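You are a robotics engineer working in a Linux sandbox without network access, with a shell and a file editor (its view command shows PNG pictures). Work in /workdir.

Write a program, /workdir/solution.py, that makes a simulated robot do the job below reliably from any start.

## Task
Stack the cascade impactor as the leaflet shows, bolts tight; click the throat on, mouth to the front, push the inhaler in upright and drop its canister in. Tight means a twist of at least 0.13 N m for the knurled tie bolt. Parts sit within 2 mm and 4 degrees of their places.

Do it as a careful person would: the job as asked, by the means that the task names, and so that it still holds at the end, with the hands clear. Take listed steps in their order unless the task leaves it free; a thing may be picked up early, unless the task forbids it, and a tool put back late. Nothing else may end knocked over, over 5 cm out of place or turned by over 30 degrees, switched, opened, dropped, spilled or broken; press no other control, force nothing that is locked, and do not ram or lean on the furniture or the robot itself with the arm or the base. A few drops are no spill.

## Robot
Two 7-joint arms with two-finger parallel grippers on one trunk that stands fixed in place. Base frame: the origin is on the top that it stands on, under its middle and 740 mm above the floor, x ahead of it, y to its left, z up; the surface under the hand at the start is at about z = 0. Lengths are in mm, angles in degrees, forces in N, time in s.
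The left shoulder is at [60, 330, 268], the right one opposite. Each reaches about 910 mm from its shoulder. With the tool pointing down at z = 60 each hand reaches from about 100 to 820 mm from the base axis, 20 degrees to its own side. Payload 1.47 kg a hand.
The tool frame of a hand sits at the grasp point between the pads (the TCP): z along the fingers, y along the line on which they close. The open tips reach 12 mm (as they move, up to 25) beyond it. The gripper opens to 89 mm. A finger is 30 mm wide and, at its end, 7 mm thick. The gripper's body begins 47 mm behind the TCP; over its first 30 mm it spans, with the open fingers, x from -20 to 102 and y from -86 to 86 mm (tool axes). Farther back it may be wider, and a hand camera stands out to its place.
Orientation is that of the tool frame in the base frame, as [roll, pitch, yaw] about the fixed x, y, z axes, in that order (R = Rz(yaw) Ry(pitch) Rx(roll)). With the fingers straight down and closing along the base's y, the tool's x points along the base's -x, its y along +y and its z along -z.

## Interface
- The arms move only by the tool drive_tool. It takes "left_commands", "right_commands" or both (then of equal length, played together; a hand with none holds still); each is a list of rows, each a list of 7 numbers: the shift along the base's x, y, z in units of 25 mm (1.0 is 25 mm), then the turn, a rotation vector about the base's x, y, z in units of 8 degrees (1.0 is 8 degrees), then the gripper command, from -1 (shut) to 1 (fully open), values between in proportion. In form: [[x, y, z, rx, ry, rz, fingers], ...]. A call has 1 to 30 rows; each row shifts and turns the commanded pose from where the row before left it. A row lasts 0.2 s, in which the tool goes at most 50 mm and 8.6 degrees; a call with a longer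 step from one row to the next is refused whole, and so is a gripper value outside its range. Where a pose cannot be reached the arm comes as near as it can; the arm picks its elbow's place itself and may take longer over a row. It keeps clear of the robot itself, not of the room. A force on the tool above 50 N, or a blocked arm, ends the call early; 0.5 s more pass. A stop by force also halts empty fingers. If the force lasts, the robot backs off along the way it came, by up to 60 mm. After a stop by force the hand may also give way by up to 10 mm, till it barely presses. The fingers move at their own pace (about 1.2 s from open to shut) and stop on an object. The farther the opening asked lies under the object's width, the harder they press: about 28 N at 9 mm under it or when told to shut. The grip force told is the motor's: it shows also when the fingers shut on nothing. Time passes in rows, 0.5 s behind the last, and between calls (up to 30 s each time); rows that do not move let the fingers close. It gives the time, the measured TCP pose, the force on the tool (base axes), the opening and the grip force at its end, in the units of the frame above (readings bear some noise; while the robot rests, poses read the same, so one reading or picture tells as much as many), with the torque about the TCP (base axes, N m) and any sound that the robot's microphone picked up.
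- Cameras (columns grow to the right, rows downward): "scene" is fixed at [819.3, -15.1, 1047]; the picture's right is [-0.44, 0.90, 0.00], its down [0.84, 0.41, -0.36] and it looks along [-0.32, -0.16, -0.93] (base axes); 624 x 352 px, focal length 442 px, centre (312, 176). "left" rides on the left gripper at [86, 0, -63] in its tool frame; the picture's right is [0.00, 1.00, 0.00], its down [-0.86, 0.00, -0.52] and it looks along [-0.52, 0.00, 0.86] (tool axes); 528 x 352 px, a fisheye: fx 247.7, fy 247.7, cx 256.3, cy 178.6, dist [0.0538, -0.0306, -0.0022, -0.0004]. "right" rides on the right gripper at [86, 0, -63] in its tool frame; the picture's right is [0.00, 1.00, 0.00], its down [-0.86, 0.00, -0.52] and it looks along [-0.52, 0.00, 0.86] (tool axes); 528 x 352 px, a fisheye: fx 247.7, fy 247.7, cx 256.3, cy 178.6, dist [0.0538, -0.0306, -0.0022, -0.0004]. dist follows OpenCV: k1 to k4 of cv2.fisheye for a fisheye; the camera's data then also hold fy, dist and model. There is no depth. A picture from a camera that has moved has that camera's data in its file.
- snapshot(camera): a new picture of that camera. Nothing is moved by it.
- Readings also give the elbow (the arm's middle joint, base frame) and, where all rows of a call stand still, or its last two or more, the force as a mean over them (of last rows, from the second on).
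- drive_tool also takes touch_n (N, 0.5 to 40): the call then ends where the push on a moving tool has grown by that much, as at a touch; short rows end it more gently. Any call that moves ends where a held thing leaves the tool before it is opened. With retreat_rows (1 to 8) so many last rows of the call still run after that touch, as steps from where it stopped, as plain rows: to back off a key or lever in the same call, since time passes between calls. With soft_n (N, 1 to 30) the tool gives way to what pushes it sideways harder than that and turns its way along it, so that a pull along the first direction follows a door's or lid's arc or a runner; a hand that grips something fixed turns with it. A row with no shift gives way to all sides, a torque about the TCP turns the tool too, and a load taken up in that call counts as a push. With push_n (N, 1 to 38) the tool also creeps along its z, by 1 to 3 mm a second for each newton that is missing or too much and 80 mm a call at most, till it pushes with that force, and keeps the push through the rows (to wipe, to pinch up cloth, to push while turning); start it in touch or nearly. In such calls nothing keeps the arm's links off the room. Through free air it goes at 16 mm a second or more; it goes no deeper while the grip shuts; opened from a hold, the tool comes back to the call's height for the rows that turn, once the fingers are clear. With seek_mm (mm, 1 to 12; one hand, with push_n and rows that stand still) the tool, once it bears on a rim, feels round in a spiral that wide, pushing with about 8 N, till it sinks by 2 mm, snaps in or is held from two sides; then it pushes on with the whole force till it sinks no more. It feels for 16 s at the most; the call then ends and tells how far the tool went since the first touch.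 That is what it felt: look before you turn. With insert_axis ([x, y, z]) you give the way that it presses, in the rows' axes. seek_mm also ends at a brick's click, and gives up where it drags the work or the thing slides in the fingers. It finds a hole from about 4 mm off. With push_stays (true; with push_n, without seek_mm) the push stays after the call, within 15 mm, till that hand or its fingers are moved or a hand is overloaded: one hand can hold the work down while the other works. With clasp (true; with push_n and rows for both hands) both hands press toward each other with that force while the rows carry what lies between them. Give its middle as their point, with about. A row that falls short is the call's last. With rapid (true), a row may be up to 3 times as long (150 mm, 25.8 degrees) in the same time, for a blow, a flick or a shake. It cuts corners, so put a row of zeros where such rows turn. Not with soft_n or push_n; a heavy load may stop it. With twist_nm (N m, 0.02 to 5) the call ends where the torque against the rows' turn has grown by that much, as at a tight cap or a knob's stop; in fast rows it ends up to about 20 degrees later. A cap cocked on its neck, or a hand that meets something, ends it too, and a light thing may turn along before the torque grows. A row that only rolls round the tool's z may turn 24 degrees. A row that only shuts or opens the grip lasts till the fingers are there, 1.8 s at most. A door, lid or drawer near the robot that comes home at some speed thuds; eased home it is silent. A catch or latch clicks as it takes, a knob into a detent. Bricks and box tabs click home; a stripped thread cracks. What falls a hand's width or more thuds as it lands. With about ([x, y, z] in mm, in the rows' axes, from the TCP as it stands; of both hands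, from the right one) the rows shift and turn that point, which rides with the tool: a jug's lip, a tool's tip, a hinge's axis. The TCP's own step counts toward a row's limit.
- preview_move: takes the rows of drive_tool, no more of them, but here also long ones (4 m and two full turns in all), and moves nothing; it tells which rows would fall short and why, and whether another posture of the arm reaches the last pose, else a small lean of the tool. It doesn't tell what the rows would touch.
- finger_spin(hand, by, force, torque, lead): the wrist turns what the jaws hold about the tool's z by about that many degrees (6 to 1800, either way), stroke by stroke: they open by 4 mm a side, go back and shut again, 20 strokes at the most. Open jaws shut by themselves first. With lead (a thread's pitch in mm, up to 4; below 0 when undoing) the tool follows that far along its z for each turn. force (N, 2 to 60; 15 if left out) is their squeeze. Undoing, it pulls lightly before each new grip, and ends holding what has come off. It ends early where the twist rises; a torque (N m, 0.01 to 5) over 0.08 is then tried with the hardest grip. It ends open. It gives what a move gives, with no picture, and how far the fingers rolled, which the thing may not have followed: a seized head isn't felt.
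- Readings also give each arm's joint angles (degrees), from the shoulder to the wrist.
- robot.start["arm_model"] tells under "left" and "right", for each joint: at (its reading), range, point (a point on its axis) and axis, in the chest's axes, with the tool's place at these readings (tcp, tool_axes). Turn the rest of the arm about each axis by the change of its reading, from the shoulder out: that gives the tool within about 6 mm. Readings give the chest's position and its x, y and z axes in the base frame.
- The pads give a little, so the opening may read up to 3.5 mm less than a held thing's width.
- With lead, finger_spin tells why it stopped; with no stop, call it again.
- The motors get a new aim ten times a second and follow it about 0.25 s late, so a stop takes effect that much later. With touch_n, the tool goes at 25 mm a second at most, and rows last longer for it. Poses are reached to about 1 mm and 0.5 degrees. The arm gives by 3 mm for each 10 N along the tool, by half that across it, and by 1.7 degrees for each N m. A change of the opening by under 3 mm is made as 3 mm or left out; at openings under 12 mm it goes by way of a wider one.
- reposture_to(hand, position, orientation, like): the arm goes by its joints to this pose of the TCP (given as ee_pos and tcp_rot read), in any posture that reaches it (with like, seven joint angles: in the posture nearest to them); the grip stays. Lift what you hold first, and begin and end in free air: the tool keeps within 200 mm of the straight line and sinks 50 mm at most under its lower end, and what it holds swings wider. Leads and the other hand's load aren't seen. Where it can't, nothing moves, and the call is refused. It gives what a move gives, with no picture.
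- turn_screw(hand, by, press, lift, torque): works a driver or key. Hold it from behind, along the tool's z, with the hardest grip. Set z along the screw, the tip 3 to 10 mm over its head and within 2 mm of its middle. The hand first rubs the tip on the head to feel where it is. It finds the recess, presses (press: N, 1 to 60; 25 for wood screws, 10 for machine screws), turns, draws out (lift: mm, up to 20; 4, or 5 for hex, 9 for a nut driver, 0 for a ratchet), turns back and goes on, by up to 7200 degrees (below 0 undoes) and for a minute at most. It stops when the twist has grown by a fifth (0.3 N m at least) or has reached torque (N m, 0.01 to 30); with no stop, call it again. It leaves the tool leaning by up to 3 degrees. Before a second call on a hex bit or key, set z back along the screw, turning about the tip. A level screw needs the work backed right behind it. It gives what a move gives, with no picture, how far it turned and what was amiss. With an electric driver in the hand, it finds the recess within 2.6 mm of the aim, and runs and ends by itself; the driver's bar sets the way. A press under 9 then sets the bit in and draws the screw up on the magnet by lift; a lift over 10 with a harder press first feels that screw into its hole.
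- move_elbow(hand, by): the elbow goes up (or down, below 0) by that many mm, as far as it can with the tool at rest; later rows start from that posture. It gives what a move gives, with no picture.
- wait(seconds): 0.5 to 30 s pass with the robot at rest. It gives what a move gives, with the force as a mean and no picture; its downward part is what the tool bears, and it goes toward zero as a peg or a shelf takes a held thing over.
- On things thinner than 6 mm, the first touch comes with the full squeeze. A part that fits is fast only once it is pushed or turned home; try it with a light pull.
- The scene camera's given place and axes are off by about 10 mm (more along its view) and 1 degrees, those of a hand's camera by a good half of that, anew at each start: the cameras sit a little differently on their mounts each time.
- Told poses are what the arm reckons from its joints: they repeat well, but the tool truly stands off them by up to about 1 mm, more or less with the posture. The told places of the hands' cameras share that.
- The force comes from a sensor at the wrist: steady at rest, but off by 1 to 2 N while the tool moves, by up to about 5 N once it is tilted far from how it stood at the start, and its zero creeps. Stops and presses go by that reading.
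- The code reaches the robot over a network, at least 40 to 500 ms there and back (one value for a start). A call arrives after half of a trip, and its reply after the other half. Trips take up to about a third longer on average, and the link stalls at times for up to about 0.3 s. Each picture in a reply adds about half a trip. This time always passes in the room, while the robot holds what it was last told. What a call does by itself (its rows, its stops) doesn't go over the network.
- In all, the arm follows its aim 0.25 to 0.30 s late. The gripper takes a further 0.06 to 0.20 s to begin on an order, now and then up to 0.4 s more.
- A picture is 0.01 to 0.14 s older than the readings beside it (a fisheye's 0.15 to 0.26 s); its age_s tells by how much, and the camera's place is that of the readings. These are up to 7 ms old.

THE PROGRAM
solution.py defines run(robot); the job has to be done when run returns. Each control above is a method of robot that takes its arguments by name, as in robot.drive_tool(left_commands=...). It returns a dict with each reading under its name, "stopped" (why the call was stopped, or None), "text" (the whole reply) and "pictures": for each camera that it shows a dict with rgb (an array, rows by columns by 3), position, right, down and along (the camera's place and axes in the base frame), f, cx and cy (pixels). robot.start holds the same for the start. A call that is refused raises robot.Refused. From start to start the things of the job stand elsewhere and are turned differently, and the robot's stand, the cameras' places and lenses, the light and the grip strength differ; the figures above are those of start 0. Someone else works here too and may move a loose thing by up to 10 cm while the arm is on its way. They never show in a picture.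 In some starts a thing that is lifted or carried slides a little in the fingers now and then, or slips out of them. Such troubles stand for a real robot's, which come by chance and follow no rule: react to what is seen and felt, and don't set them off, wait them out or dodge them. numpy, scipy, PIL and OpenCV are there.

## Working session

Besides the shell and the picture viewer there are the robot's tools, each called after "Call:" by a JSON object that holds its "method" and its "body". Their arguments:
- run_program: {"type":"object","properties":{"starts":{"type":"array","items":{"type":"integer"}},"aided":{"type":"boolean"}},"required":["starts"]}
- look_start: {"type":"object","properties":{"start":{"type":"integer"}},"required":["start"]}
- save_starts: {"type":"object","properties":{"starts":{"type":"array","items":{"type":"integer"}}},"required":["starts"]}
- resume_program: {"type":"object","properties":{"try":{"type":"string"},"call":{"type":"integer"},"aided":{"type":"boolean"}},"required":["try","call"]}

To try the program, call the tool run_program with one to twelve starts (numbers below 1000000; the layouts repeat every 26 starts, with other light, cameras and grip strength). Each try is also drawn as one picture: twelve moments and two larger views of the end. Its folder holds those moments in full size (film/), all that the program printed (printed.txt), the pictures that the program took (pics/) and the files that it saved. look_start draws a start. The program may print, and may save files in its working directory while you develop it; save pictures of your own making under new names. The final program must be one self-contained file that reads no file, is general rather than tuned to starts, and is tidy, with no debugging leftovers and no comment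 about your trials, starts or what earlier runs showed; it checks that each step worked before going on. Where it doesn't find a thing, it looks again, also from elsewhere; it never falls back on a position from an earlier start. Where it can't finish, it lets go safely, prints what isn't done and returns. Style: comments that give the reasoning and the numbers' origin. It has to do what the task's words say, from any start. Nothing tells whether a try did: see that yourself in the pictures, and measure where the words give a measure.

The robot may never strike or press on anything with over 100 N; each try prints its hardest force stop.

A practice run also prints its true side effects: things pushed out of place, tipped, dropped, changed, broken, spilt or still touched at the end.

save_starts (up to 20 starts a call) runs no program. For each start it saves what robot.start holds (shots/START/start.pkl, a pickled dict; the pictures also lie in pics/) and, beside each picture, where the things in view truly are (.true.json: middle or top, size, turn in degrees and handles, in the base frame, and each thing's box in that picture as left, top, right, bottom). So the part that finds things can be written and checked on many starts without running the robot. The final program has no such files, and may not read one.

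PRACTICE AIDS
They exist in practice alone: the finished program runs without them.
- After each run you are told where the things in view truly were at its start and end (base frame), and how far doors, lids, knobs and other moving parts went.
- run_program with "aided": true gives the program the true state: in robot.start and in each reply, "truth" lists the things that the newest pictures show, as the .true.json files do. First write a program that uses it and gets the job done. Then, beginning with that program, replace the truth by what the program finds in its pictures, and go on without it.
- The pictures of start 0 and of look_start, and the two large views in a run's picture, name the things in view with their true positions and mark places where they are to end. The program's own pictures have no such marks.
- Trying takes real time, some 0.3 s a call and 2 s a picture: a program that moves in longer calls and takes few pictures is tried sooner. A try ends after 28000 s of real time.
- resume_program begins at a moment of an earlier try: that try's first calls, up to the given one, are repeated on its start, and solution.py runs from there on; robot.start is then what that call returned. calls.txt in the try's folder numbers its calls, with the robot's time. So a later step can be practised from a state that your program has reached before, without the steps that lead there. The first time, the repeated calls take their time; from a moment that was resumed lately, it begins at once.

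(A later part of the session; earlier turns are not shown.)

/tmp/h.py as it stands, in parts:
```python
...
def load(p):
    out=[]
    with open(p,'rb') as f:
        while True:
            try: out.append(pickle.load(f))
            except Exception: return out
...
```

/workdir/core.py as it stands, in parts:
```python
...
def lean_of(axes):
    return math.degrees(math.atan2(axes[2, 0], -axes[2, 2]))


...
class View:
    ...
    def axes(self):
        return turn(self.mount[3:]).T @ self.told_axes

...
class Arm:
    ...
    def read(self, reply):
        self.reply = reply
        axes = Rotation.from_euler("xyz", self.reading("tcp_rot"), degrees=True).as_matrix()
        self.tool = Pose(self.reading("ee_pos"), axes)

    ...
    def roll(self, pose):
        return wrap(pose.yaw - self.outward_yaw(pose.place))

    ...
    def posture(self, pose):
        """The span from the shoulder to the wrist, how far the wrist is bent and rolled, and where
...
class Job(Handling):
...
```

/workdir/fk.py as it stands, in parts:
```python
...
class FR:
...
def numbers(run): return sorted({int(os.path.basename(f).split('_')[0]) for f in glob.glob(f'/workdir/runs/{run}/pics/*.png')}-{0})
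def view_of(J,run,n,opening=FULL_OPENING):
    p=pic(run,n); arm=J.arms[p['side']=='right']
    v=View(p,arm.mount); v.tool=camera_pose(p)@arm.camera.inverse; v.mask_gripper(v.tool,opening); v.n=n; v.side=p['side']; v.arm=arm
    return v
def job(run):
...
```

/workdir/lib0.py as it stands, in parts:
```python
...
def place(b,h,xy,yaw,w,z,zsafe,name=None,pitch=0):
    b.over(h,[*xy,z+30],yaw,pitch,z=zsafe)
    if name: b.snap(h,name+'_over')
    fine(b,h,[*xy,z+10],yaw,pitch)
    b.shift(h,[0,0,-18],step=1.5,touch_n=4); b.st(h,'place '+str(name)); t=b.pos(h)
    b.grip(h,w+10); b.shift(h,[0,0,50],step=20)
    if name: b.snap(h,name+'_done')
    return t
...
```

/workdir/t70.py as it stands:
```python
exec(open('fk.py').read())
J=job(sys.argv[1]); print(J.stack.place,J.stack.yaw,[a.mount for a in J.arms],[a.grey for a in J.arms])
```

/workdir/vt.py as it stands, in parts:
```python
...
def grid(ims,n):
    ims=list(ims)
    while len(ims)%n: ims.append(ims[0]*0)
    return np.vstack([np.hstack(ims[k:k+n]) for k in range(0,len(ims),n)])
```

View /workdir/runs/056_start1045/film.png

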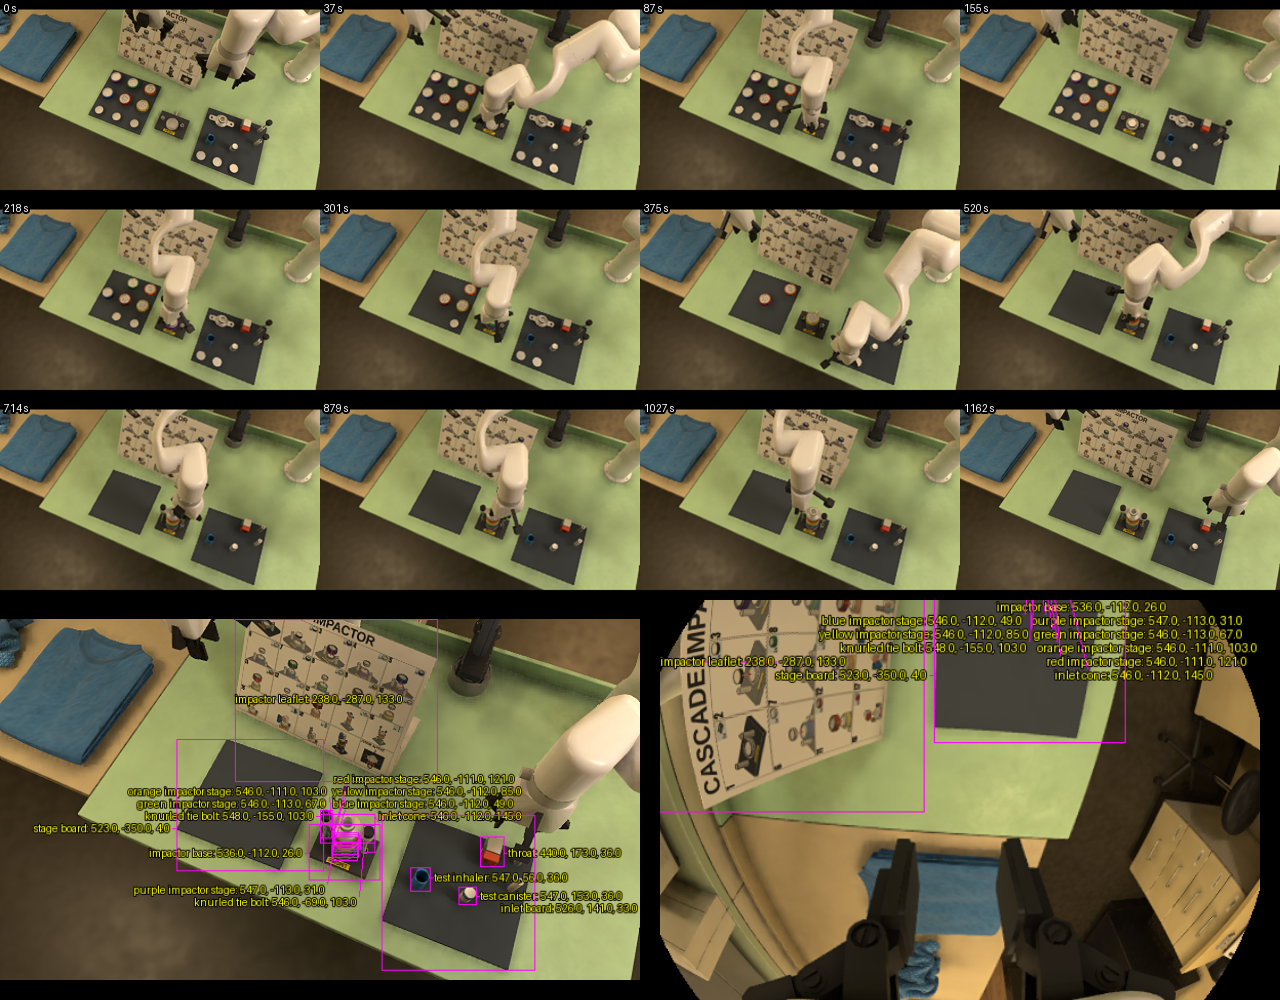

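```bash
cd /workdir && cat src/e_arm.py; cat mont.py
```

```text
# ---------------------------------------------------------------------------
# An arm
# ---------------------------------------------------------------------------

# From the arm's model; the wrist's place is in the tool's frame.
UPPER_ARM, FOREARM, WRIST = 297.7, 351.2, (0, 0, -246.8)
REACH = UPPER_ARM + FOREARM


def camera_pose(picture):
    axes = np.transpose([picture[key] for key in ("right", "down", "along")])
    return Pose(picture["position"], Rotation.from_matrix(axes).as_matrix())


class Arm:
    """The readings, the camera and the moves of one arm."""

    def __init__(self, robot, side):
        self.robot, self.side = robot, side
        self.read(robot.start)
        self.camera = self.tool.inverse @ camera_pose(robot.start["pictures"][side])
        self.sign = 1 if side == "left" else -1
        self.shoulder = np.array(robot.start["chest position"]) + [60, 330 * self.sign, 0]
        self.asked = FULL_OPENING
        self.mount = np.zeros(6)
        self.grey = None  # the boards' colour as this camera gives it
        self.held = None  # the part in the fingers
        self.grip = None  # its pose in the tool's frame
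        self.held_width = 0.0
        self.clicked = False  # whether a catch has been heard to take under this hand

    def reading(self, name):
        return np.array(self.reply[f"{self.side}_{name}"], float)

    def read(self, reply):
        self.reply = reply
        axes = Rotation.from_euler("xyz", self.reading("tcp_rot"), degrees=True).as_matrix()
        self.tool = Pose(self.reading("ee_pos"), axes)

    @property
    def opening(self):
        return float(self.reading("opening"))

    def twist(self):
        """The torque about the upright, at rest."""
        self.stand(3)
        return self.reading("ft_torque")[2]

    def outward_yaw(self, place):
        """The yaw with the camera on the far side; the wrist rolls as far either way from it."""
        return bearing(place - self.shoulder) + 180

    def roll(self, pose):
        return wrap(pose.yaw - self.outward_yaw(pose.place))

    def roll_now(self):
        """Like roll, but beyond half a turn too: the last joint tells which way it has gone."""
        joint = self.sign * self.reading("joint angles")[6]
        return joint + wrap(self.roll(self.tool) - joint)

    def posture(self, pose):
        """The span from the shoulder to the wrist, how far the wrist is bent and rolled, and where
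        the elbow is, if on top. In the arm's model the wrist's joint lies 76 mm beside the tool's
        axis, and the forearm's axis runs 12.75 degrees under the line from the elbow to it."""
        behind, along = pose.point(WRIST) - self.shoulder, pose.axes[:, 2]
        aside = behind - (behind @ along) * along
        for _ in range(4):
            wrist = behind - 76 * aside / length(aside)
            span = length(wrist)
            cosine = (span ** 2 + FOREARM ** 2 - UPPER_ARM ** 2) / (2 * span * FOREARM)
            pitch = math.degrees(math.asin(wrist[2] / span) - math.acos(min(cosine, 1)))
            forearm = heading(bearing(wrist), pitch - 12.75)
            aside = forearm - (forearm @ along) * along
        elbow = self.shoulder + wrist - FOREARM * heading(bearing(wrist), pitch)
        return span, math.degrees(math.acos(forearm @ along)), bearing(aside @ pose.axes), elbow

    def within_reach(self, pose, spare):
        """The pose, drawn toward the shoulder till the arm has that much of its reach to spare."""
        while self.posture(pose)[0] > REACH - spare and apart(pose.place, self.shoulder) > 300:
            pose = pose.shifted(5 * heading(self.outward_yaw(pose.place)))
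        return pose

    def look(self):
        time.sleep(0.5)  # the arm is still settling, and a picture is up to 0.26 s old
        picture = self.robot.snapshot(camera=self.side)["pictures"][self.side]
        self.tool = camera_pose(picture) @ self.camera.inverse
        view = View(picture, self.mount)
        view.mask_gripper(self.tool, self.opening)
        view.tool = self.tool  #DEV
        return view

    def drive(self, steps, **options):
        """Plays rows of a shift and a turn each. Returns why they were stopped, if they were."""
        fingers = 2 * self.asked / FULL_OPENING - 1
        rows = [[*map(float, step / [25, 25, 25, 8, 8, 8]), fingers] for step in np.array(steps)]
        for first in range(0, len(rows), 30):
            commands = {f"{self.side}_commands": rows[first:first + 30]}
            self.read(self.robot.drive_tool(**commands, **options))
            if self.reply["stopped"] or "out of reach" in self.reply["text"]:
                break
        if self.reply["stopped"] or self.reply.get("heard"): trace("   stop", str(self.reply["stopped"]).replace("the force on the tool changed by as much as was asked; the commanded pose now lies on the row's line, as far along as the tool got", "touch"), self.reply.get("heard"), self.opening)  #DEV
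        self.clicked |= any(sound in str(self.reply.get("heard")) for sound in ("snap", "click"))
        if self.held:
            self.held.put(self.tool @ self.grip)
            if self.opening < 0.8 * self.held_width:
                self.held = None
                raise Lost
        return self.reply["stopped"]

    def stand(self, rows=1, **options):
        return self.drive(np.zeros((rows, 6)), **options)

    def set_opening(self, opening):
        self.asked = opening
        self.stand()

    def shift(self, way, pace=30.0, **options):
        count = max(1, math.ceil(length(way) / pace))
        return self.drive([[*np.divide(way, count), 0, 0, 0]] * count, **options)

    def way_to(self, goal, pace):
        """Poses along a straight line, a row apart, rolling the way that the wrist has room. It
        has little while the tool leans far, so the tool is righted for the way."""
        def stop(pose, roll):
            yaw = self.outward_yaw(pose.place) + roll
            return np.r_[pose.place, yaw, turn_between(attitude(0), turn(-yaw * UP) @ pose.axes)]

        stops = [stop(self.tool, self.roll_now()), stop(goal, self.roll(goal))]
        if math.hypot(apart(*stops), stops[1][3] - stops[0][3]) > 20:
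            stops[1:1] = [np.r_[end[:4], end[4:] * 25 / max(length(end[4:]), 25)] for end in stops]
        way = stops[:1]
        for start, end in zip(stops, stops[1:]):
            count = math.ceil(max(length((end - start)[:3]) / pace, length((end - start)[3:]) / 8))
            way.extend(np.linspace(start, end, count + 1)[1:])
        return [Pose(step[:3], turn(step[3] * UP) @ turn(step[4:]) @ attitude(0)) for step in way]

    def follow(self, poses, pace, **options):
        """Goes through some poses, at most pace mm a row."""
        steps = []
        for before, after in zip(poses, poses[1:]):
            step = np.r_[after.place - before.place, turn_between(before.axes, after.axes)]
            count = math.ceil(max(length(step[:3]) / pace, length(step[3:]) / 8.5, 1))
            steps += [step / count] * count
        return self.drive(steps or np.zeros((1, 6)), **options)

    def move(self, goal, pace, **options):
        return self.follow(self.way_to(goal, pace), pace, **options)

    def go(self, goal, within=4.0, pace=40.0):
        """Moves through free air, and makes sure of having arrived."""
        for _ in range(3):
            stopped = self.move(goal, pace)
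            if stopped:
                raise Blocked(f"the {self.side} arm was stopped: {stopped}")
            if gap(self.tool, goal) < within:
                return
        if gap(self.tool, goal) > within + 1.5:
            raise Blocked(f"the {self.side} arm does not reach {goal.place.round()}")

    def let_go(self, room):
        self.held = None
        self.set_opening(min(self.opening + room, FULL_OPENING))

    def lift_elbow(self):
        """Left to itself the elbow drifts aside and down, till the forearm meets the leaflet.
        The fifth joint reads about 0 while the elbow is on top."""
        if abs(self.reading("joint angles")[4]) > 20:
            before = self.reading("joint angles")  #DEV
            self.read(self.robot.move_elbow(hand=self.side, by=200))
            trace("   elbow", self.side, before.round(), self.reading("joint angles").round(), self.reply["stopped"])  #DEV
import sys,glob,json,cv2,numpy as np,os
run,a,b=sys.argv[1],int(sys.argv[2]),int(sys.argv[3])
cols=int(os.environ.get('C',5)); w=int(os.environ.get('W',330))
fs=[f for f in sorted(glob.glob(f'runs/{run}/pics/*.png'),key=lambda f:int(os.path.basename(f).split('_')[0])) if a<=int(os.path.basename(f).split('_')[0])<=b]
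ims=[]
for f in fs:
    im=cv2.imread(f); j=json.load(open(f[:-4]+'.json'))
    im=cv2.resize(im,(w,w*2//3),interpolation=cv2.INTER_AREA)
    cv2.putText(im,os.path.basename(f)[:-4]+' %d %d %d'%tuple(j['position']),(2,14),0,0.45,(0,255,255),1)
    ims.append(im)
while len(ims)%cols: ims.append(np.zeros_like(ims[0]))
cv2.imwrite('v/m.png',np.vstack([np.hstack(ims[i:i+cols]) for i in range(0,len(ims),cols)]))
print(len(fs))
```

Call:
{"method": "save_starts", "body": {"starts": [1045,1052]}}

```text
shots/1045: start.pkl, pics/000_scene.true.json, pics/000_right.true.json, pics/000_left.true.json
shots/1052: start.pkl, pics/000_scene.true.json, pics/000_right.true.json, pics/000_left.true.json
```

```bash
cd /workdir && ls runs/056_start1045 runs/056_start1045/film; cat > t84.py <<'E'
exec(open('fk.py').read())
for run,a,b in (('056_start1045',600,650),('056_start1052',640,831)):
    r=FR(); r.start=pickle.load(open(f'/workdir/shots/{run.split("start")[1]}/start.pkl','rb'))
    J=Job(r)
    for n in numbers(run):
        if a<=n<=b:
            v=view_of(J,run,n); t=v.tool; s,bend,roll,el=v.arm.posture(t)
            print(n,v.side,t.place.round(1),'yaw %.1f lean %.1f cant %.1f'%(t.yaw,lean_of(t.axes),math.degrees(math.asin(t.axes[2,1]))),'span %.0f bend %.0f roll %.0f %.0f'%(s,bend,roll,v.arm.roll(t)))
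E
python3 t84.py; C=6 W=300 python3 mont.py 056_start1052 700 831
```

```text
runs/056_start1045:
calls.txt
film
film.png
pics
printed.txt
solution.py

runs/056_start1045/film:
00_0s.png
01_37s.png
02_87s.png
03_155s.png
04_218s.png
05_301s.png
06_375s.png
07_520s.png
08_714s.png
09_879s.png
10_1027s.png
11_1162s.png
601 right [546.2 -68.3 213.1] yaw -88.6 lean -0.5 cant 0.2 span 514 bend 65 roll 63 63
619 right [ 545.5 -156.   212.4] yaw -269.0 lean 0.1 cant -0.4 span 478 bend 62 roll -109 -109
621 right [ 548.6 -156.   212.6] yaw -88.3 lean 0.2 cant 0.2 span 481 bend 62 roll 72 72
638 right [546.5 -67.9 213.1] yaw -268.6 lean 0.2 cant -0.1 span 514 bend 65 roll -117 -117
640 right [547.  -68.2 212.8] yaw -88.8 lean 0.0 cant -0.1 span 514 bend 65 roll 63 63
641 right [ 527.1 -135.7  212.6] yaw -71.3 lean -0.2 cant 0.1 span 471 bend 62 roll 86 86
661 right [498.9 -51.3 212.1] yaw -251.4 lean -0.2 cant 0.1 span 484 bend 63 roll -104 -104
663 right [499.  -51.7 214. ] yaw -71.6 lean 0.1 cant -0.1 span 484 bend 63 roll 76 76
683 right [ 527.3 -135.4  213.4] yaw -250.7 lean -0.2 cant 0.0 span 471 bend 62 roll -93 -93
686 right [ 527.3 -136.7  212.8] yaw -71.0 lean 0.2 cant -0.1 span 471 bend 62 roll 87 87
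705 left [427.5 193.5 110.6] yaw -183.7 lean -0.2 cant -0.5 span 330 bend 42 roll 17 17
707 left [428.9 193.3  97. ] yaw -183.7 lean -0.2 cant 0.0 span 327 bend 39 roll 17 17
713 left [428.7 193.1  57.8] yaw -183.6 lean -0.2 cant -0.4 span 321 bend 32 roll 17 17
716 left [509.8 -89.6 223.2] yaw -161.2 lean -0.2 cant -0.7 span 579 bend 74 roll 62 62
719 left [509.2 -92.7 223.3] yaw -161.2 lean -0.2 cant -0.7 span 581 bend 74 roll 62 62
734 left [507.  -90.5 231.7] yaw -161.2 lean -0.5 cant -0.7 span 582 bend 75 roll 62 62
736 left [546.8  64.5 115.6] yaw -4.1 lean -6.1 cant -0.1 span 463 bend 42 roll -152 -156
738 left [545.   65.4 102. ] yaw -3.6 lean -5.6 cant -0.1 span 461 bend 41 roll -152 -155
742 left [544.6  65.4  43.1] yaw -3.9 lean -6.0 cant 0.2 span 454 bend 33 roll -150 -155
746 left [587.6 -69.6 206.9] yaw 18.2 lean -5.9 cant 0.3 span 601 bend 72 roll -121 -125
753 left [559.7 -77.5 277.2] yaw 19.0 lean -6.0 cant 0.1 span 610 bend 80 roll -119 -122
756 right [539.4 -83.5 275.7] yaw -71.3 lean 0.0 cant -0.2 span 529 bend 74 roll 82 81
769 left [564.3 -77.  280.8] yaw 17.8 lean -3.2 cant -0.0 span 621 bend 84 roll -122 -123
771 left [562.6 -75.7 202.5] yaw 18.8 lean -3.1 cant 0.1 span 591 bend 71 roll -121 -122
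777 left [562.  -76.4 205.1] yaw 18.8 lean -2.9 cant -0.3 span 591 bend 71 roll -121 -122
783 left [563.  -76.9 205.8] yaw 18.8 lean -2.9 cant -0.2 span 592 bend 71 roll -121 -122
787 right [539.9 -84.5 276.8] yaw -71.5 lean -0.4 cant -0.1 span 530 bend 74 roll 81 81
798 left [563.4 -78.  278. ] yaw 18.0 lean -3.3 cant -0.1 span 619 bend 84 roll -122 -123
800 left [562.3 -75.4 205.2] yaw 19.0 lean -2.8 cant 0.1 span 593 bend 72 roll -120 -122
804 left [543.4 169.  115.8] yaw -254.9 lean 11.9 cant -0.2 span 417 bend 39 roll -72 -57
806 left [542.8 167.6 101.8] yaw -254.9 lean 11.8 cant 0.1 span 416 bend 38 roll -72 -56
811 left [543.6 169.   77.4] yaw -255.1 lean 11.9 cant -0.2 span 412 bend 34 roll -74 -57
814 left [557.9 -76.1 306.7] yaw -161.4 lean 8.5 cant -0.2 span 615 bend 83 roll 61 58
817 left [563.  -72.3 306.1] yaw -160.9 lean 9.0 cant -0.0 span 614 bend 82 roll 61 58
819 left [565.4 -70.7 305.4] yaw -161.4 lean 8.5 cant -0.2 span 616 bend 83 roll 60 57
826 left [566.7 -69.8 305.2] yaw -161.4 lean 8.5 cant -0.2 span 617 bend 83 roll 60 57
26
```

View /workdir/v/m.png

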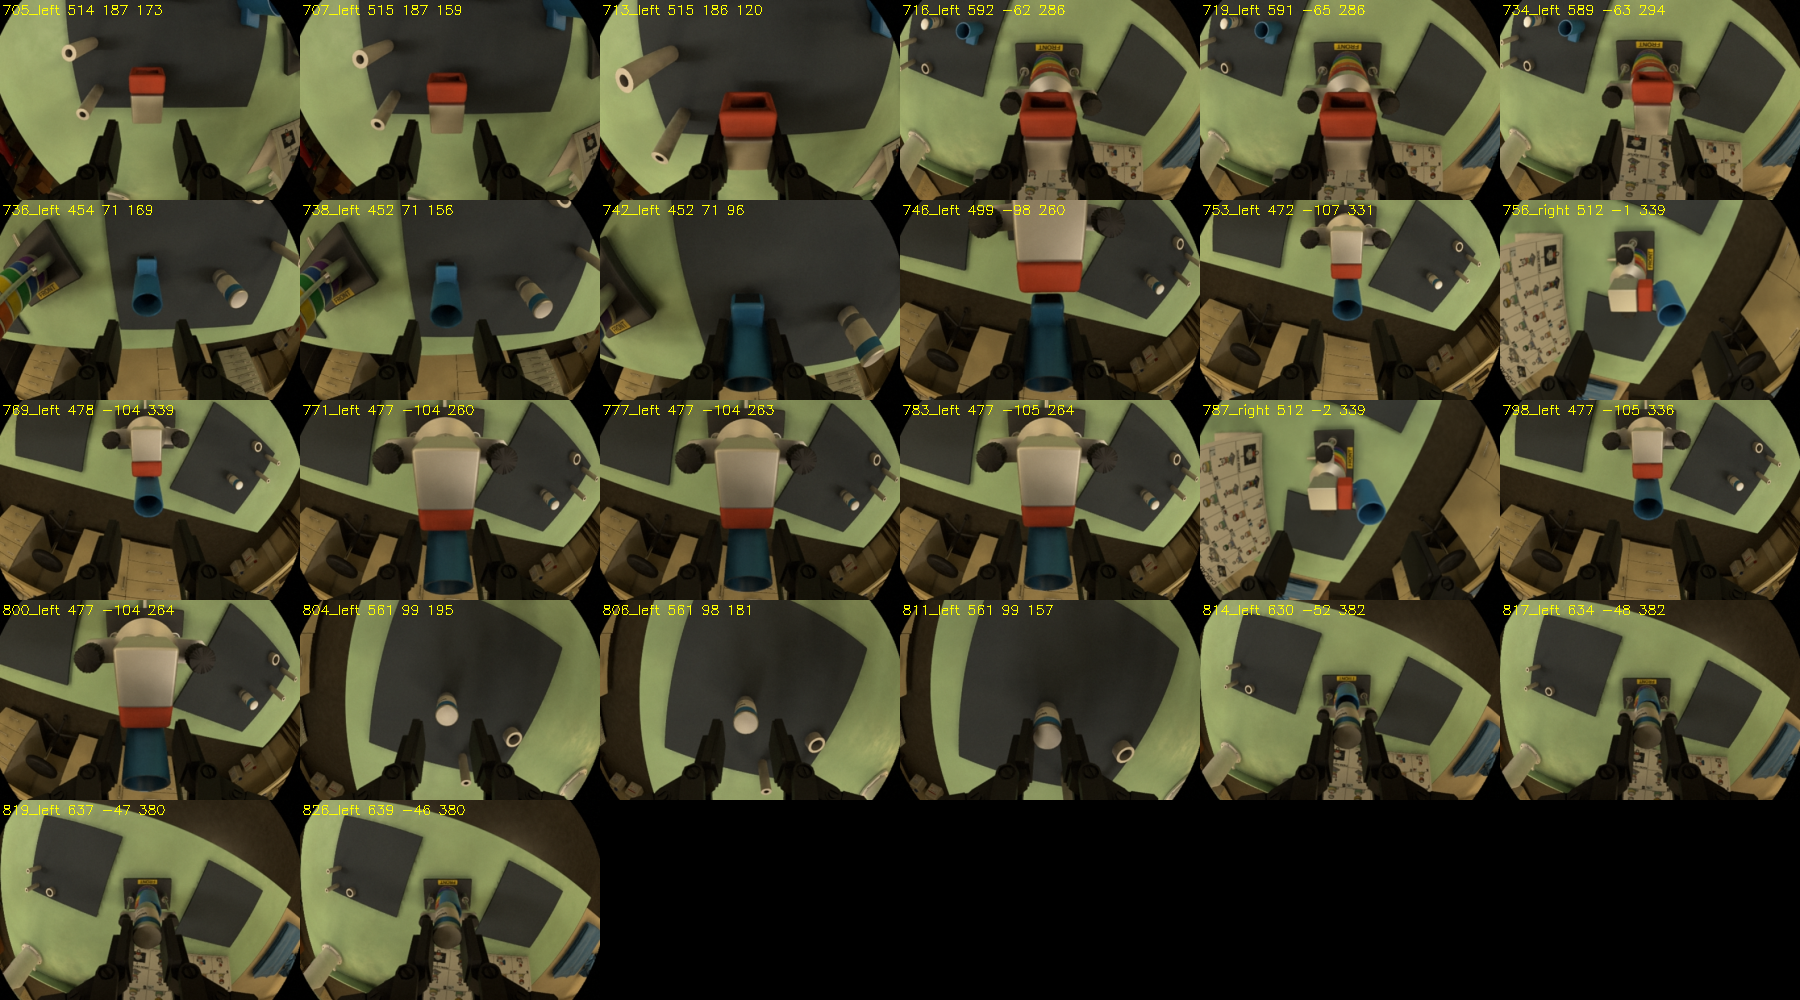

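```bash
cd /workdir && sed -i "s/600,650/660,950/; s/640,831/804,1100/" t84.py && python3 t84.py; cat src/d_find.py | sed -n 1,130p
```

```text
677 left [427.4 170.  110. ] yaw -178.0 lean 0.4 cant 0.2 span 335 bend 41 roll 25 26
679 left [429.1 172.1  97. ] yaw -178.0 lean 0.2 cant 0.1 span 333 bend 39 roll 25 25
685 left [428.6 170.8  58. ] yaw -178.0 lean -0.3 cant 0.3 span 329 bend 32 roll 25 25
804 left [543.4 169.  115.8] yaw -254.9 lean 11.9 cant -0.2 span 417 bend 39 roll -72 -57
806 left [542.8 167.6 101.8] yaw -254.9 lean 11.8 cant 0.1 span 416 bend 38 roll -72 -56
811 left [543.6 169.   77.4] yaw -255.1 lean 11.9 cant -0.2 span 412 bend 34 roll -74 -57
814 left [557.9 -76.1 306.7] yaw -161.4 lean 8.5 cant -0.2 span 615 bend 83 roll 61 58
817 left [563.  -72.3 306.1] yaw -160.9 lean 9.0 cant -0.0 span 614 bend 82 roll 61 58
819 left [565.4 -70.7 305.4] yaw -161.4 lean 8.5 cant -0.2 span 616 bend 83 roll 60 57
826 left [566.7 -69.8 305.2] yaw -161.4 lean 8.5 cant -0.2 span 617 bend 83 roll 60 57
832 left [567.6 -68.8 305.1] yaw -161.4 lean 8.5 cant -0.2 span 617 bend 83 roll 60 57
835 left [568.7 -68.8 308. ] yaw -161.4 lean 8.8 cant -0.6 span 619 bend 84 roll 60 57
841 left [569.1 -68.9 307.3] yaw -161.4 lean 9.2 cant -0.5 span 618 bend 83 roll 60 57
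845 left [567.4 -69.6 304.4] yaw -161.4 lean 8.5 cant -0.2 span 617 bend 83 roll 60 57
852 left [566.9 -69.4 303.3] yaw -161.4 lean 9.2 cant -0.5 span 615 bend 82 roll 61 57
856 left [567.8 -68.7 310. ] yaw -161.4 lean 8.9 cant -0.1 span 617 bend 83 roll 60 57
862 left [568.3 -68.4 308.9] yaw -161.4 lean 9.0 cant -0.0 span 617 bend 83 roll 60 57
864 left [566.1 -69.2 302.8] yaw -161.4 lean 8.9 cant -0.0 span 613 bend 82 roll 60 57
870 left [564.5 -69.8 301.3] yaw -161.4 lean 8.7 cant -0.8 span 615 bend 83 roll 61 57
873 left [566.5 -70.2 305.7] yaw -161.4 lean 8.9 cant -0.1 span 615 bend 83 roll 60 57

# ---------------------------------------------------------------------------
# Finding things
# ---------------------------------------------------------------------------

class Map:
    """A square of the table as seen from above; rows run along y, columns along x."""

    def __init__(self, middle, radius, border, cell):
        span = np.arange(-radius - border, radius + border, cell)
        self.xy = np.stack(np.meshgrid(middle[0] + span, middle[1] + span), -1)
        self.cell, self.inside = cell, self.near(middle, radius)

    def near(self, place, radius):
        return np.linalg.norm(self.xy - place[:2], axis=2) < radius

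    def paint(self, view, image, z):
        """A picture laid onto the level plane at z, and where it shows that plane."""
        pixels = view.pixels(np.dstack([self.xy, np.full(self.xy.shape[:2], z)]))
        return view.sample(image, pixels), np.float32(view.sample(view.clear, pixels) > 0)


def mean_under(image, stencil):
    return cv2.filter2D(image, -1, np.float32(stencil / np.abs(stencil).sum()),
                        borderType=cv2.BORDER_CONSTANT)


class Ground(Map):
    """The colours round a place, by which the large things are found roughly: the boards and the
    base are dark, the base's label is yellow, and the leaflet is pale but not the table's hue."""

    def __init__(self, views, middle, radius):
        super().__init__(middle, radius, 240, 4)
        self.papers, sums, seen = {}, 0, 0
        for view in views:
            red, green, blue = cv2.split(view.rgb + 8)
            dimness = np.log(np.percentile(view.rgb[..., 1], 85) / green)
            pale = np.clip((0.7 - dimness) / 0.25, -1, 1)  # a board is a third as bright
            yellowness = np.minimum(red / 1.15, green) / blue * (red > green)
            yellow = np.clip(2 * (yellowness - 1.6), 0, 1)
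            redness = np.log(red / green)
            redness -= np.percentile(redness[pale > 0.5], 15)  # the table's counts as none
            paper = np.clip(np.minimum((redness - 0.14) / 0.05, (1.1 - dimness) / 0.2), -1, 1)
            colours, shown = self.paint(view, np.dstack([pale, yellow, paper]), BOARD_TOP)
            sums, seen = sums + shown * np.moveaxis(colours, 2, 0), seen + shown
            self.papers[view] = paper * view.clear
        self.pale, self.yellow, self.paper = sums / np.maximum(seen, 1)

    def rate(self, shape, ahead, aside):
        """How well a shape fits at each place, up to 1: the strips on either side of its outline
        are compared. `ahead` and `aside` are the places of a stencil's cells in its frame."""
        _, depth, _, width, _, _ = shape.blocks[0]
        if shape is LEAFLET:  # only its foot lies on the table
            outside = np.maximum(ahead, aside - width)
            return mean_under(self.paper, -np.sign(outside) * (outside < 24) * (ahead > -24))
        outside = np.maximum(np.abs(ahead) - depth, aside - width)
        scores = mean_under(self.pale, np.sign(outside) * (np.abs(outside) < 14))
        if shape is BASE:
            label = (np.abs(ahead - 36.5) < 6) & (aside < 25)
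            return 0.7 * scores + 0.5 * mean_under(self.yellow, label)
        return scores

    def rate_sides(self, places, yaw):
        """How well the leaflet's leaning sides fit, up to 1, with its foot at each place."""
        strips = lattice(((0, 0), (-242, 242), (20, 280)), 20)
        strips = strips[np.abs(strips[:, 1]) > LEAFLET_HALF - 40]
        points = np.pad(places, ((0, 0), (0, 1)))[:, None] + strips @ (turn(yaw * UP) @ LEANING).T
        paper = np.mean([view.sample(paper, view.pixels(points))
                         for view, paper in self.papers.items()], axis=0)
        return paper @ np.sign(LEAFLET_HALF - np.abs(strips[:, 1])) / len(strips)

    def find(self, shape, others=()):
        """The likeliest place of a shape away from the others, as a thing, and its score."""
        allowed = np.all([self.inside] + [~self.near(other.place, 170) for other in others], axis=0)
        span = np.arange(-240, 241, self.cell)
        x, y = np.meshgrid(span, span)
        found = []
        for yaw in range(-180, 180, 6) if shape is BASE else range(-69, 70, 3):
            cos, sin, _ = heading(yaw)
            scores = self.rate(shape, x * cos + y * sin, np.abs(y * cos - x * sin)) * allowed
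            if shape is LEAFLET:  # from afar, any of its edges may pass for its foot
                scores[scores > 0.4] += 0.6 * self.rate_sides(self.xy[scores > 0.4], yaw)
            cell = np.unravel_index(scores.argmax(), scores.shape)
            found.append((Thing(shape, upright(at_height(self.xy[cell], 0), yaw)), scores[cell]))
        return max(found, key=lambda candidate: candidate[1])


def level_edges(shape, up):
    """Those edges of a shape that lie about level and show from above, when `up` is the upward
    direction in its frame."""
    eye = shape.middle + 320 * up
    points, directions, roundings = shape.all_edges(eye)
    kept = ~shape.hides(points, eye) & (np.abs(directions @ up) < 0.65)
    return (points - 0.3 * roundings)[kept], directions[kept]


class Area(Map):
    """Some views of a round stretch of the table, laid onto level planes at many heights. An edge
    lies at the same place in all the views on the plane of its own height only."""

    def __init__(self, arm, views, middle, radius, cell):
        super().__init__(middle, radius, 72, cell)
        self.arm, self.views = arm, views
        self.levels = np.arange(-8, 300, 2 * cell)
        self.edges = np.zeros((len(self.levels), *self.inside.shape), np.complex64)
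        self.painted = set()
        self.weights = 1  # what the edges at each place count for
        blurs = [0.4 * cell * view.focal[0] / length(middle - view.eye) for view in views]
        self.tones = [cv2.GaussianBlur(view.tone, (0, 0), blur) for view, blur in zip(views, blurs)]

    def blur(self, image, mm):
        return cv2.GaussianBlur(image, (0, 0), mm / self.cell)

    def discount(self, relief):
        """Lets the edges of the things that are known count for half."""
        heights = relief.heights(self.xy, 3)
        rims = heights > cv2.erode(heights, np.ones((1 + 6 // self.cell,) * 2))
        self.weights = np.where(rims | (heights > BOARD_TOP), 0.5, 1)

    def paint_edges(self, level):
        """How the edges run on a plane, as a complex number of twice their normal's angle: near 1
        in size where all the views show the same clear edge. Shadows beside one count less."""
        field = seen = 0
        for view, tone in zip(self.views, self.tones):
            tone, shown = self.paint(view, tone, self.levels[level])
            down, across = np.gradient(self.blur(tone, 1), self.cell, axis=(0, 1))
            squares, energy = (across + 1j * down) ** 2, np.sum(across ** 2 + down ** 2, axis=2)
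            shown = cv2.erode(shown, np.ones((5, 5)))
            field += shown * squares.sum(axis=2) / (energy + 0.15 * self.blur(energy, 5) + 0.08)
            seen += shown
```

```bash
cd /workdir && cat src/c_view.py; sed -n '/^INHALER_TUBE/,/^CANISTER/p;/^CANISTER/,+8p' src/b_shapes.py; cat dv.py | head -50
```

```text
# ---------------------------------------------------------------------------
# Pictures, and fitting shapes to them
# ---------------------------------------------------------------------------

class View:
    """A picture with its camera. The views of a hand share that hand's mount correction:
    a shift and a turn in the camera's own axes."""

    def __init__(self, picture, mount=None):
        self.rgb = picture["rgb"].astype(np.float32)
        self.tone = np.sqrt(self.rgb + 4)  # evens out the grain between dark and bright
        smooth = cv2.blur(self.tone, (1, 3))
        self.grain = np.median(np.linalg.norm(np.diff(smooth, axis=1), axis=2))
        self.told_eye = np.array(picture["position"], float)
        self.told_axes = np.array([picture[key] for key in ("right", "down", "along")], float)
        self.focal = np.array([picture["f"], picture.get("fy", picture["f"])])
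        self.centre = np.array([picture["cx"], picture["cy"]])
        self.dist = picture.get("dist")
        self.mount = np.zeros(6) if mount is None else mount
        self.clear = np.zeros(self.rgb.shape[:2], np.uint8)
        self.clear[4:-4, 4:-4] = 1

    @property
    def eye(self):
        return self.told_eye + self.mount[:3] @ self.told_axes

    @property
    def axes(self):
        return turn(self.mount[3:]).T @ self.told_axes

    def lens(self, rays):
        """Pixels of rays that are given in the camera's axes."""
        if self.dist is None:
            scale = 1 / np.maximum(rays[..., 2], 1e-6)
        else:
            off = np.maximum(np.hypot(rays[..., 0], rays[..., 1]), 1e-9)
            angle = np.minimum(np.arctan2(off, rays[..., 2]), 1.5)
            scale = angle * np.polyval([*self.dist[::-1], 1], angle * angle) / off
        return self.centre + self.focal * rays[..., :2] * scale[..., None]

    def pixels(self, points):
        return self.lens((points - self.eye) @ self.axes.T)

    def mask_gripper(self, tool, opening):
        """Leaves out the lens's dark rim and what the fingers cover."""
        rows, columns = np.indices(self.clear.shape)
        self.clear[np.hypot(columns - self.centre[0], rows - self.centre[1]) > 250] = 0
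        for box in finger_boxes(opening):
            pixels = self.pixels(tool.point(lattice(box, 15)))
            cv2.fillConvexPoly(self.clear, cv2.convexHull(np.int32(pixels)), 0)

    def sample(self, image, pixels, method=cv2.INTER_LINEAR):
        grid = np.float32(pixels if pixels.ndim == 3 else pixels[None])
        if not grid.size:
            return np.zeros(pixels.shape[:-1] + image.shape[2:], image.dtype)
        values = cv2.remap(image, grid, None, method)
        return values if pixels.ndim == 3 else values[0]

    def shows(self, points):
        return self.sample(self.clear, self.pixels(points), cv2.INTER_NEAREST) > 0

    def colours(self, points):
        """The colours at those of the points that are in the picture."""
        return self.sample(self.rgb, self.pixels(points[self.shows(points)]))

    def edge_offsets(self, pixels, normals, reach):
        """How far along each normal the likeliest edge lies, in pixels; NaN where none does."""
        steps = np.arange(-reach - 1.5, reach + 1.6, 0.25)
        across = pixels[:, None] + normals[:, None] * steps[:, None]
        along = (normals[:, ::-1] * [-1, 1])[:, None]
        profile = sum(self.sample(self.tone, across + k * along, cv2.INTER_CUBIC)
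                      for k in (-1, 0, 1)) / 3
        slope = np.linalg.norm(profile[:, 4:] - profile[:, :-4], axis=2)
        before, here, after, steps = slope[:, :-2], slope[:, 1:-1], slope[:, 2:], steps[3:-3]
        peak = (here >= before) & (here > after) & (here > 0.1 + 2.5 * self.grain)
        merit = peak * np.sqrt(here) * np.exp(-(steps / reach) ** 2)
        best = np.arange(len(pixels)), merit.argmax(axis=1)
        bend = np.minimum(before[best] - 2 * here[best] + after[best], -1e-6)
        offsets = steps[best[1]] + 0.125 * (before[best] - after[best]) / bend
        return np.where(merit[best] > 0, offsets, np.nan)

    def misses(self, thing, reach, screens=()):
        """For each shown edge point of a thing: the point, how far the picture's edge lies from
        it in pixels, and by how many pixels it would go that way per mm of motion."""
        points, directions = thing.edges_for(self, screens)
        pixels = self.pixels(points)
        motion = np.stack([self.pixels(points + 0.1 * axis) - pixels for axis in np.eye(3)], 2) * 10
        along = np.einsum("npk,nk->np", motion, directions)
        normals = along[:, ::-1] * [-1, 1] / (np.linalg.norm(along, axis=1, keepdims=True) + 1e-9)
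        # The shapes are good to half a millimetre; from close by, that counts as one pixel.
        unit = max(1, 0.5 * self.focal[0] / length(thing.point(thing.shape.top * UP) - self.eye))
        return (points, self.edge_offsets(pixels, normals, reach * unit) / unit,
                np.einsum("npk,np->nk", motion, normals) / unit)


# Freedoms of a fit: rows of a shift (mm) and a turn (degrees) about the thing's place.
SLIDE = np.eye(6)[[0, 1]]
SLIDE_AND_TURN = np.eye(6)[[0, 1, 5]]
SHIFT = np.eye(6)[[0, 1, 2]]
FREE = np.eye(6)
MOUNT_DOUBT = np.array([6, 6, 6, 0.6, 0.6, 0.6])  # how far a hand's camera sits off its told place


def fit(views, thing, freedoms, reaches=(6, 4, 2, 1.5), screens=()):
    """Moves a thing till its edges lie on the pictures' edges. Returns how well they then do."""
    fit_together([(views, thing)], freedoms, reaches, screens)
    return agreement(views, thing, screens)


def fit_together(scenes, freedoms, reaches, screens=(), mount=None):
    """Fits several things, each to its own views; a mount, if given, is corrected along with
    them. Each round looks for edges within the next reach (pixels) and solves with weights that
    let stray edges count for little."""
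    starts = 6 + len(freedoms) * np.arange(len(scenes) + 1)
    for reach in reaches:
        rows, wanted = [], []
        if mount is not None:  # what the pictures leave open stays as the robot tells it
            rows.append(np.eye(6, starts[-1]) * reach / MOUNT_DOUBT[:, None])
            wanted.append(-mount * reach / MOUNT_DOUBT)
        for (views, thing), start in zip(scenes, starts):
            for view in views:
                points, offsets, pull = view.misses(thing, reach, screens)
                row = np.zeros((len(points), starts[-1]))
                twist = np.radians(np.cross(points - thing.place, pull))
                row[:, start:start + len(freedoms)] = np.hstack([pull, twist]) @ freedoms.T
                if mount is not None:
                    row[:, :3] = -pull @ view.axes.T
                    row[:, 3:6] = -np.radians(np.cross(points - view.eye, pull)) @ view.axes.T
                rows.append(row[np.isfinite(offsets)])
                wanted.append(offsets[np.isfinite(offsets)])
        rows, wanted, step = np.vstack(rows), np.concatenate(wanted), np.zeros(starts[-1])
        for _ in range(12):
            weighted = rows.T / (1 + ((wanted - rows @ step) / (0.25 * reach)) ** 2)
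            step = np.linalg.solve(weighted @ rows + 0.1 * np.eye(len(step)), weighted @ wanted)
        if mount is not None:
            mount += step[:6]
        for (_, thing), start in zip(scenes, starts):
            motion = step[start:start + len(freedoms)] @ freedoms
            thing.place = thing.place + motion[:3]
            thing.axes = turn(motion[3:]) @ thing.axes


def borne_out(views, thing, screens=()):
    """For each shown edge point of a thing, whether its picture has an edge within a pixel."""
    return np.abs(np.concatenate([view.misses(thing, 1.5, screens)[1] for view in views])) < 1


def agreement(views, thing, screens=()):
    """The share of a thing's edges that the pictures bear out."""
    borne = borne_out(views, thing, screens)
    return borne.sum() / max(len(borne), 12)

INHALER_TUBE = post(14.5, 0, 56.2) + ring(12.4, 56.2)  # with its black opening
INHALER = INHALER_TUBE + ring(14.5, 56.2) + ring(14.5, 0) + MOUTHPIECE
CANISTER = (ring(10.2, 0) + rod(10.2, 0, 8) + post(11.7, 8, 54.2) + ring(11.7, 54.2)
CANISTER = (ring(10.2, 0) + rod(10.2, 0, 8) + post(11.7, 8, 54.2) + ring(11.7, 54.2)
            + ring(11.7, 42.6))  # the label's blue band
LEAFLET_HALF, LEANING = 212, turn([0, -30, 0])  # it leans back from its foot
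LEAFLET = sum((block(-200, -step, LEAFLET_HALF, 0, 1.73 * (step + 14))
               for step in range(0, 154, 14)), Shape())
LEAFLET_RIDGE = lattice(((0, 0), (-LEAFLET_HALF, LEAFLET_HALF), (307, 307)), 20) @ LEANING.T
TRUNK = rod(56, 0, 40) + rod(45, 0, 130)  # the robot's own
MAST_RADIUS = 22  # the bar that rises from it, too high to pass over

# offline helpers
exec(open('/workdir/core.py').read())

exec(open('/workdir/dev.py').read())
import vt, json, sys, time
time.sleep=lambda s:None
def views_of(path):
    """[(side, view, tool, opening, n)]"""
    L=load_log(path); last=_unpack(L[0][2]); M={'left':np.zeros(6),'right':np.zeros(6)}; out=[]
    for n,(name,args,r) in enumerate(L):
        r=_unpack(r); last={**last,**r}
        if name=='snapshot' and args['camera']!='scene':
            s=args['camera']; v=View(r['pictures'][s],M[s])
            v.tool=Pose(last[s+'_ee_pos'],Rotation.from_euler('xyz',last[s+'_tcp_rot'],degrees=True).as_matrix()); v.opening=last[s+'_opening']
            v.mask_gripper(v.tool,v.opening); v.side=s; v.n=n; out.append(v)
    return _unpack(L[0][2]),out
def draw(v,things=(),k=1,screens=(),gain=1.0,crop=None):
    im=cv2.resize(np.clip(v.rgb[:,:,::-1]*gain,0,255).astype('u1'),None,fx=k,fy=k,interpolation=cv2.INTER_CUBIC)
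    for t in things:
        P,_=t.edges_for(v,screens)
        for q in v.pixels(P): cv2.circle(im,(int((q[0]+.5)*k),int((q[1]+.5)*k)),0 if k<3 else 1,(255,0,255),-1)
    if crop is not None:
        c=v.pixels(np.array(crop[0],float))*k; w,h=crop[1:]
        im=cv2.getRectSubPix(im,(w,h),(float(c[0]),float(c[1])))
    return im
def truth_of(s):
    T={}
    for c in ('scene','left','right'):
        for t in json.load(open(f'/workdir/shots/{s%26}/pics/000_{c}.true.json'))['things']: T[(t['name'],tuple(t['centre']))]=t
    return list(T.values())
def true_base(s):
    b=[t for t in truth_of(s) if 'base' in t['name']][0]
    return Thing(BASE,upright(at_height(np.array(b['centre'])+11*heading(b['yaw']-90),0),b['yaw']-90))
SURV=(0,6,11,17,28,39,50,77)
import pickle
def looks(run,only=None):
    out={}; L=load_log(f'/workdir/runs/{run}/log.pkl'); D=load_log(f'/workdir/runs/{run}/looks.pkl')
    for d in D:
        if only and d['n'] not in only: continue
        pic=_unpack(L[d['n']][2])['pictures'][d['side']]
        mount=[e for e in D if e['side']==d['side']][-1]['mount']
        v=View(pic,mount); v.tool=Pose(*d['tool']); v.opening=d['opening']; v.mask_gripper(v.tool,v.opening)
        v.state=d.get('state'); v.n=d['n']; v.side=d['side']; v.step=d['step']; v.held=d['held']; v.stack=Pose(*d['stack']) if d['stack'] else None
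        v.parts=[(n,Pose(*p),l) for n,p,l in d['parts']]; v.pose={n:p for n,p,l in v.parts}
        out[v.n]=v
    return out
KINDS={k.name:k for k in STAGE_KINDS+[FILTER_KIND,CUP_KIND,CONE_KIND,BOLT_KIND,THROAT_KIND,INHALER_KIND,CANISTER_KIND]}
def things_of(v):
    T=[thing_at(BOLT if n=='bolt' else KINDS[n].shape,p) for n,p,l in v.parts if p.place.any() and (l or not n.endswith(('stage','cup','filter')))]
    return T+([thing_at(stack_shape(sum(not l for n,p,l in v.parts[:6])),v.stack)] if v.stack else [])
```

```bash
cd /workdir && (timeout 280 python3 t70.py 056_start1045 > /tmp/r1.txt 2>&1 &) ; timeout 280 python3 t70.py 056_start1052 > /tmp/r2.txt 2>&1; sleep 3; cat > t85.py <<'E'
exec(open('fk.py').read())
run='056_start1052'; J=job(run)
ims=[]
for n in (811,814,817,819,826,832,845,864):
    v=view_of(J,run,n,22.7); im=cv2.resize(np.clip(v.rgb[60:300,150:370,::-1]*1.5,0,255).astype('u1'),None,fx=2,fy=2,interpolation=cv2.INTER_CUBIC)
    ims.append(im)
cv2.imwrite('v/a.png',vt.grid(ims,4))
E
python3 t85.py; cat /tmp/r1.txt /tmp/r2.txt | cut -c1-250
```

```text
[ 546.72 -111.72    0.  ] 1.2220549595405288 [array([ 4.05, -1.52, -3.7 ,  0.43,  0.67,  0.44]), array([-3.93, -0.52, -4.3 , -0.99,  0.46,  0.13])] [array([56.03, 54.51, 49.19], dtype=float32), array([61.98, 62.87, 54.98], dtype=float32)]
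[511.63 -95.42   0.  ] 17.525649988963238 [array([-1.32,  3.5 ,  6.53, -0.03,  0.25, -0.05]), array([-1.53, -1.56,  4.68, -1.34, -0.11, -0.21])] [array([49.13, 48.97, 43.1 ], dtype=float32), array([49.33, 48.61, 41.31], dtype=float32)]
```

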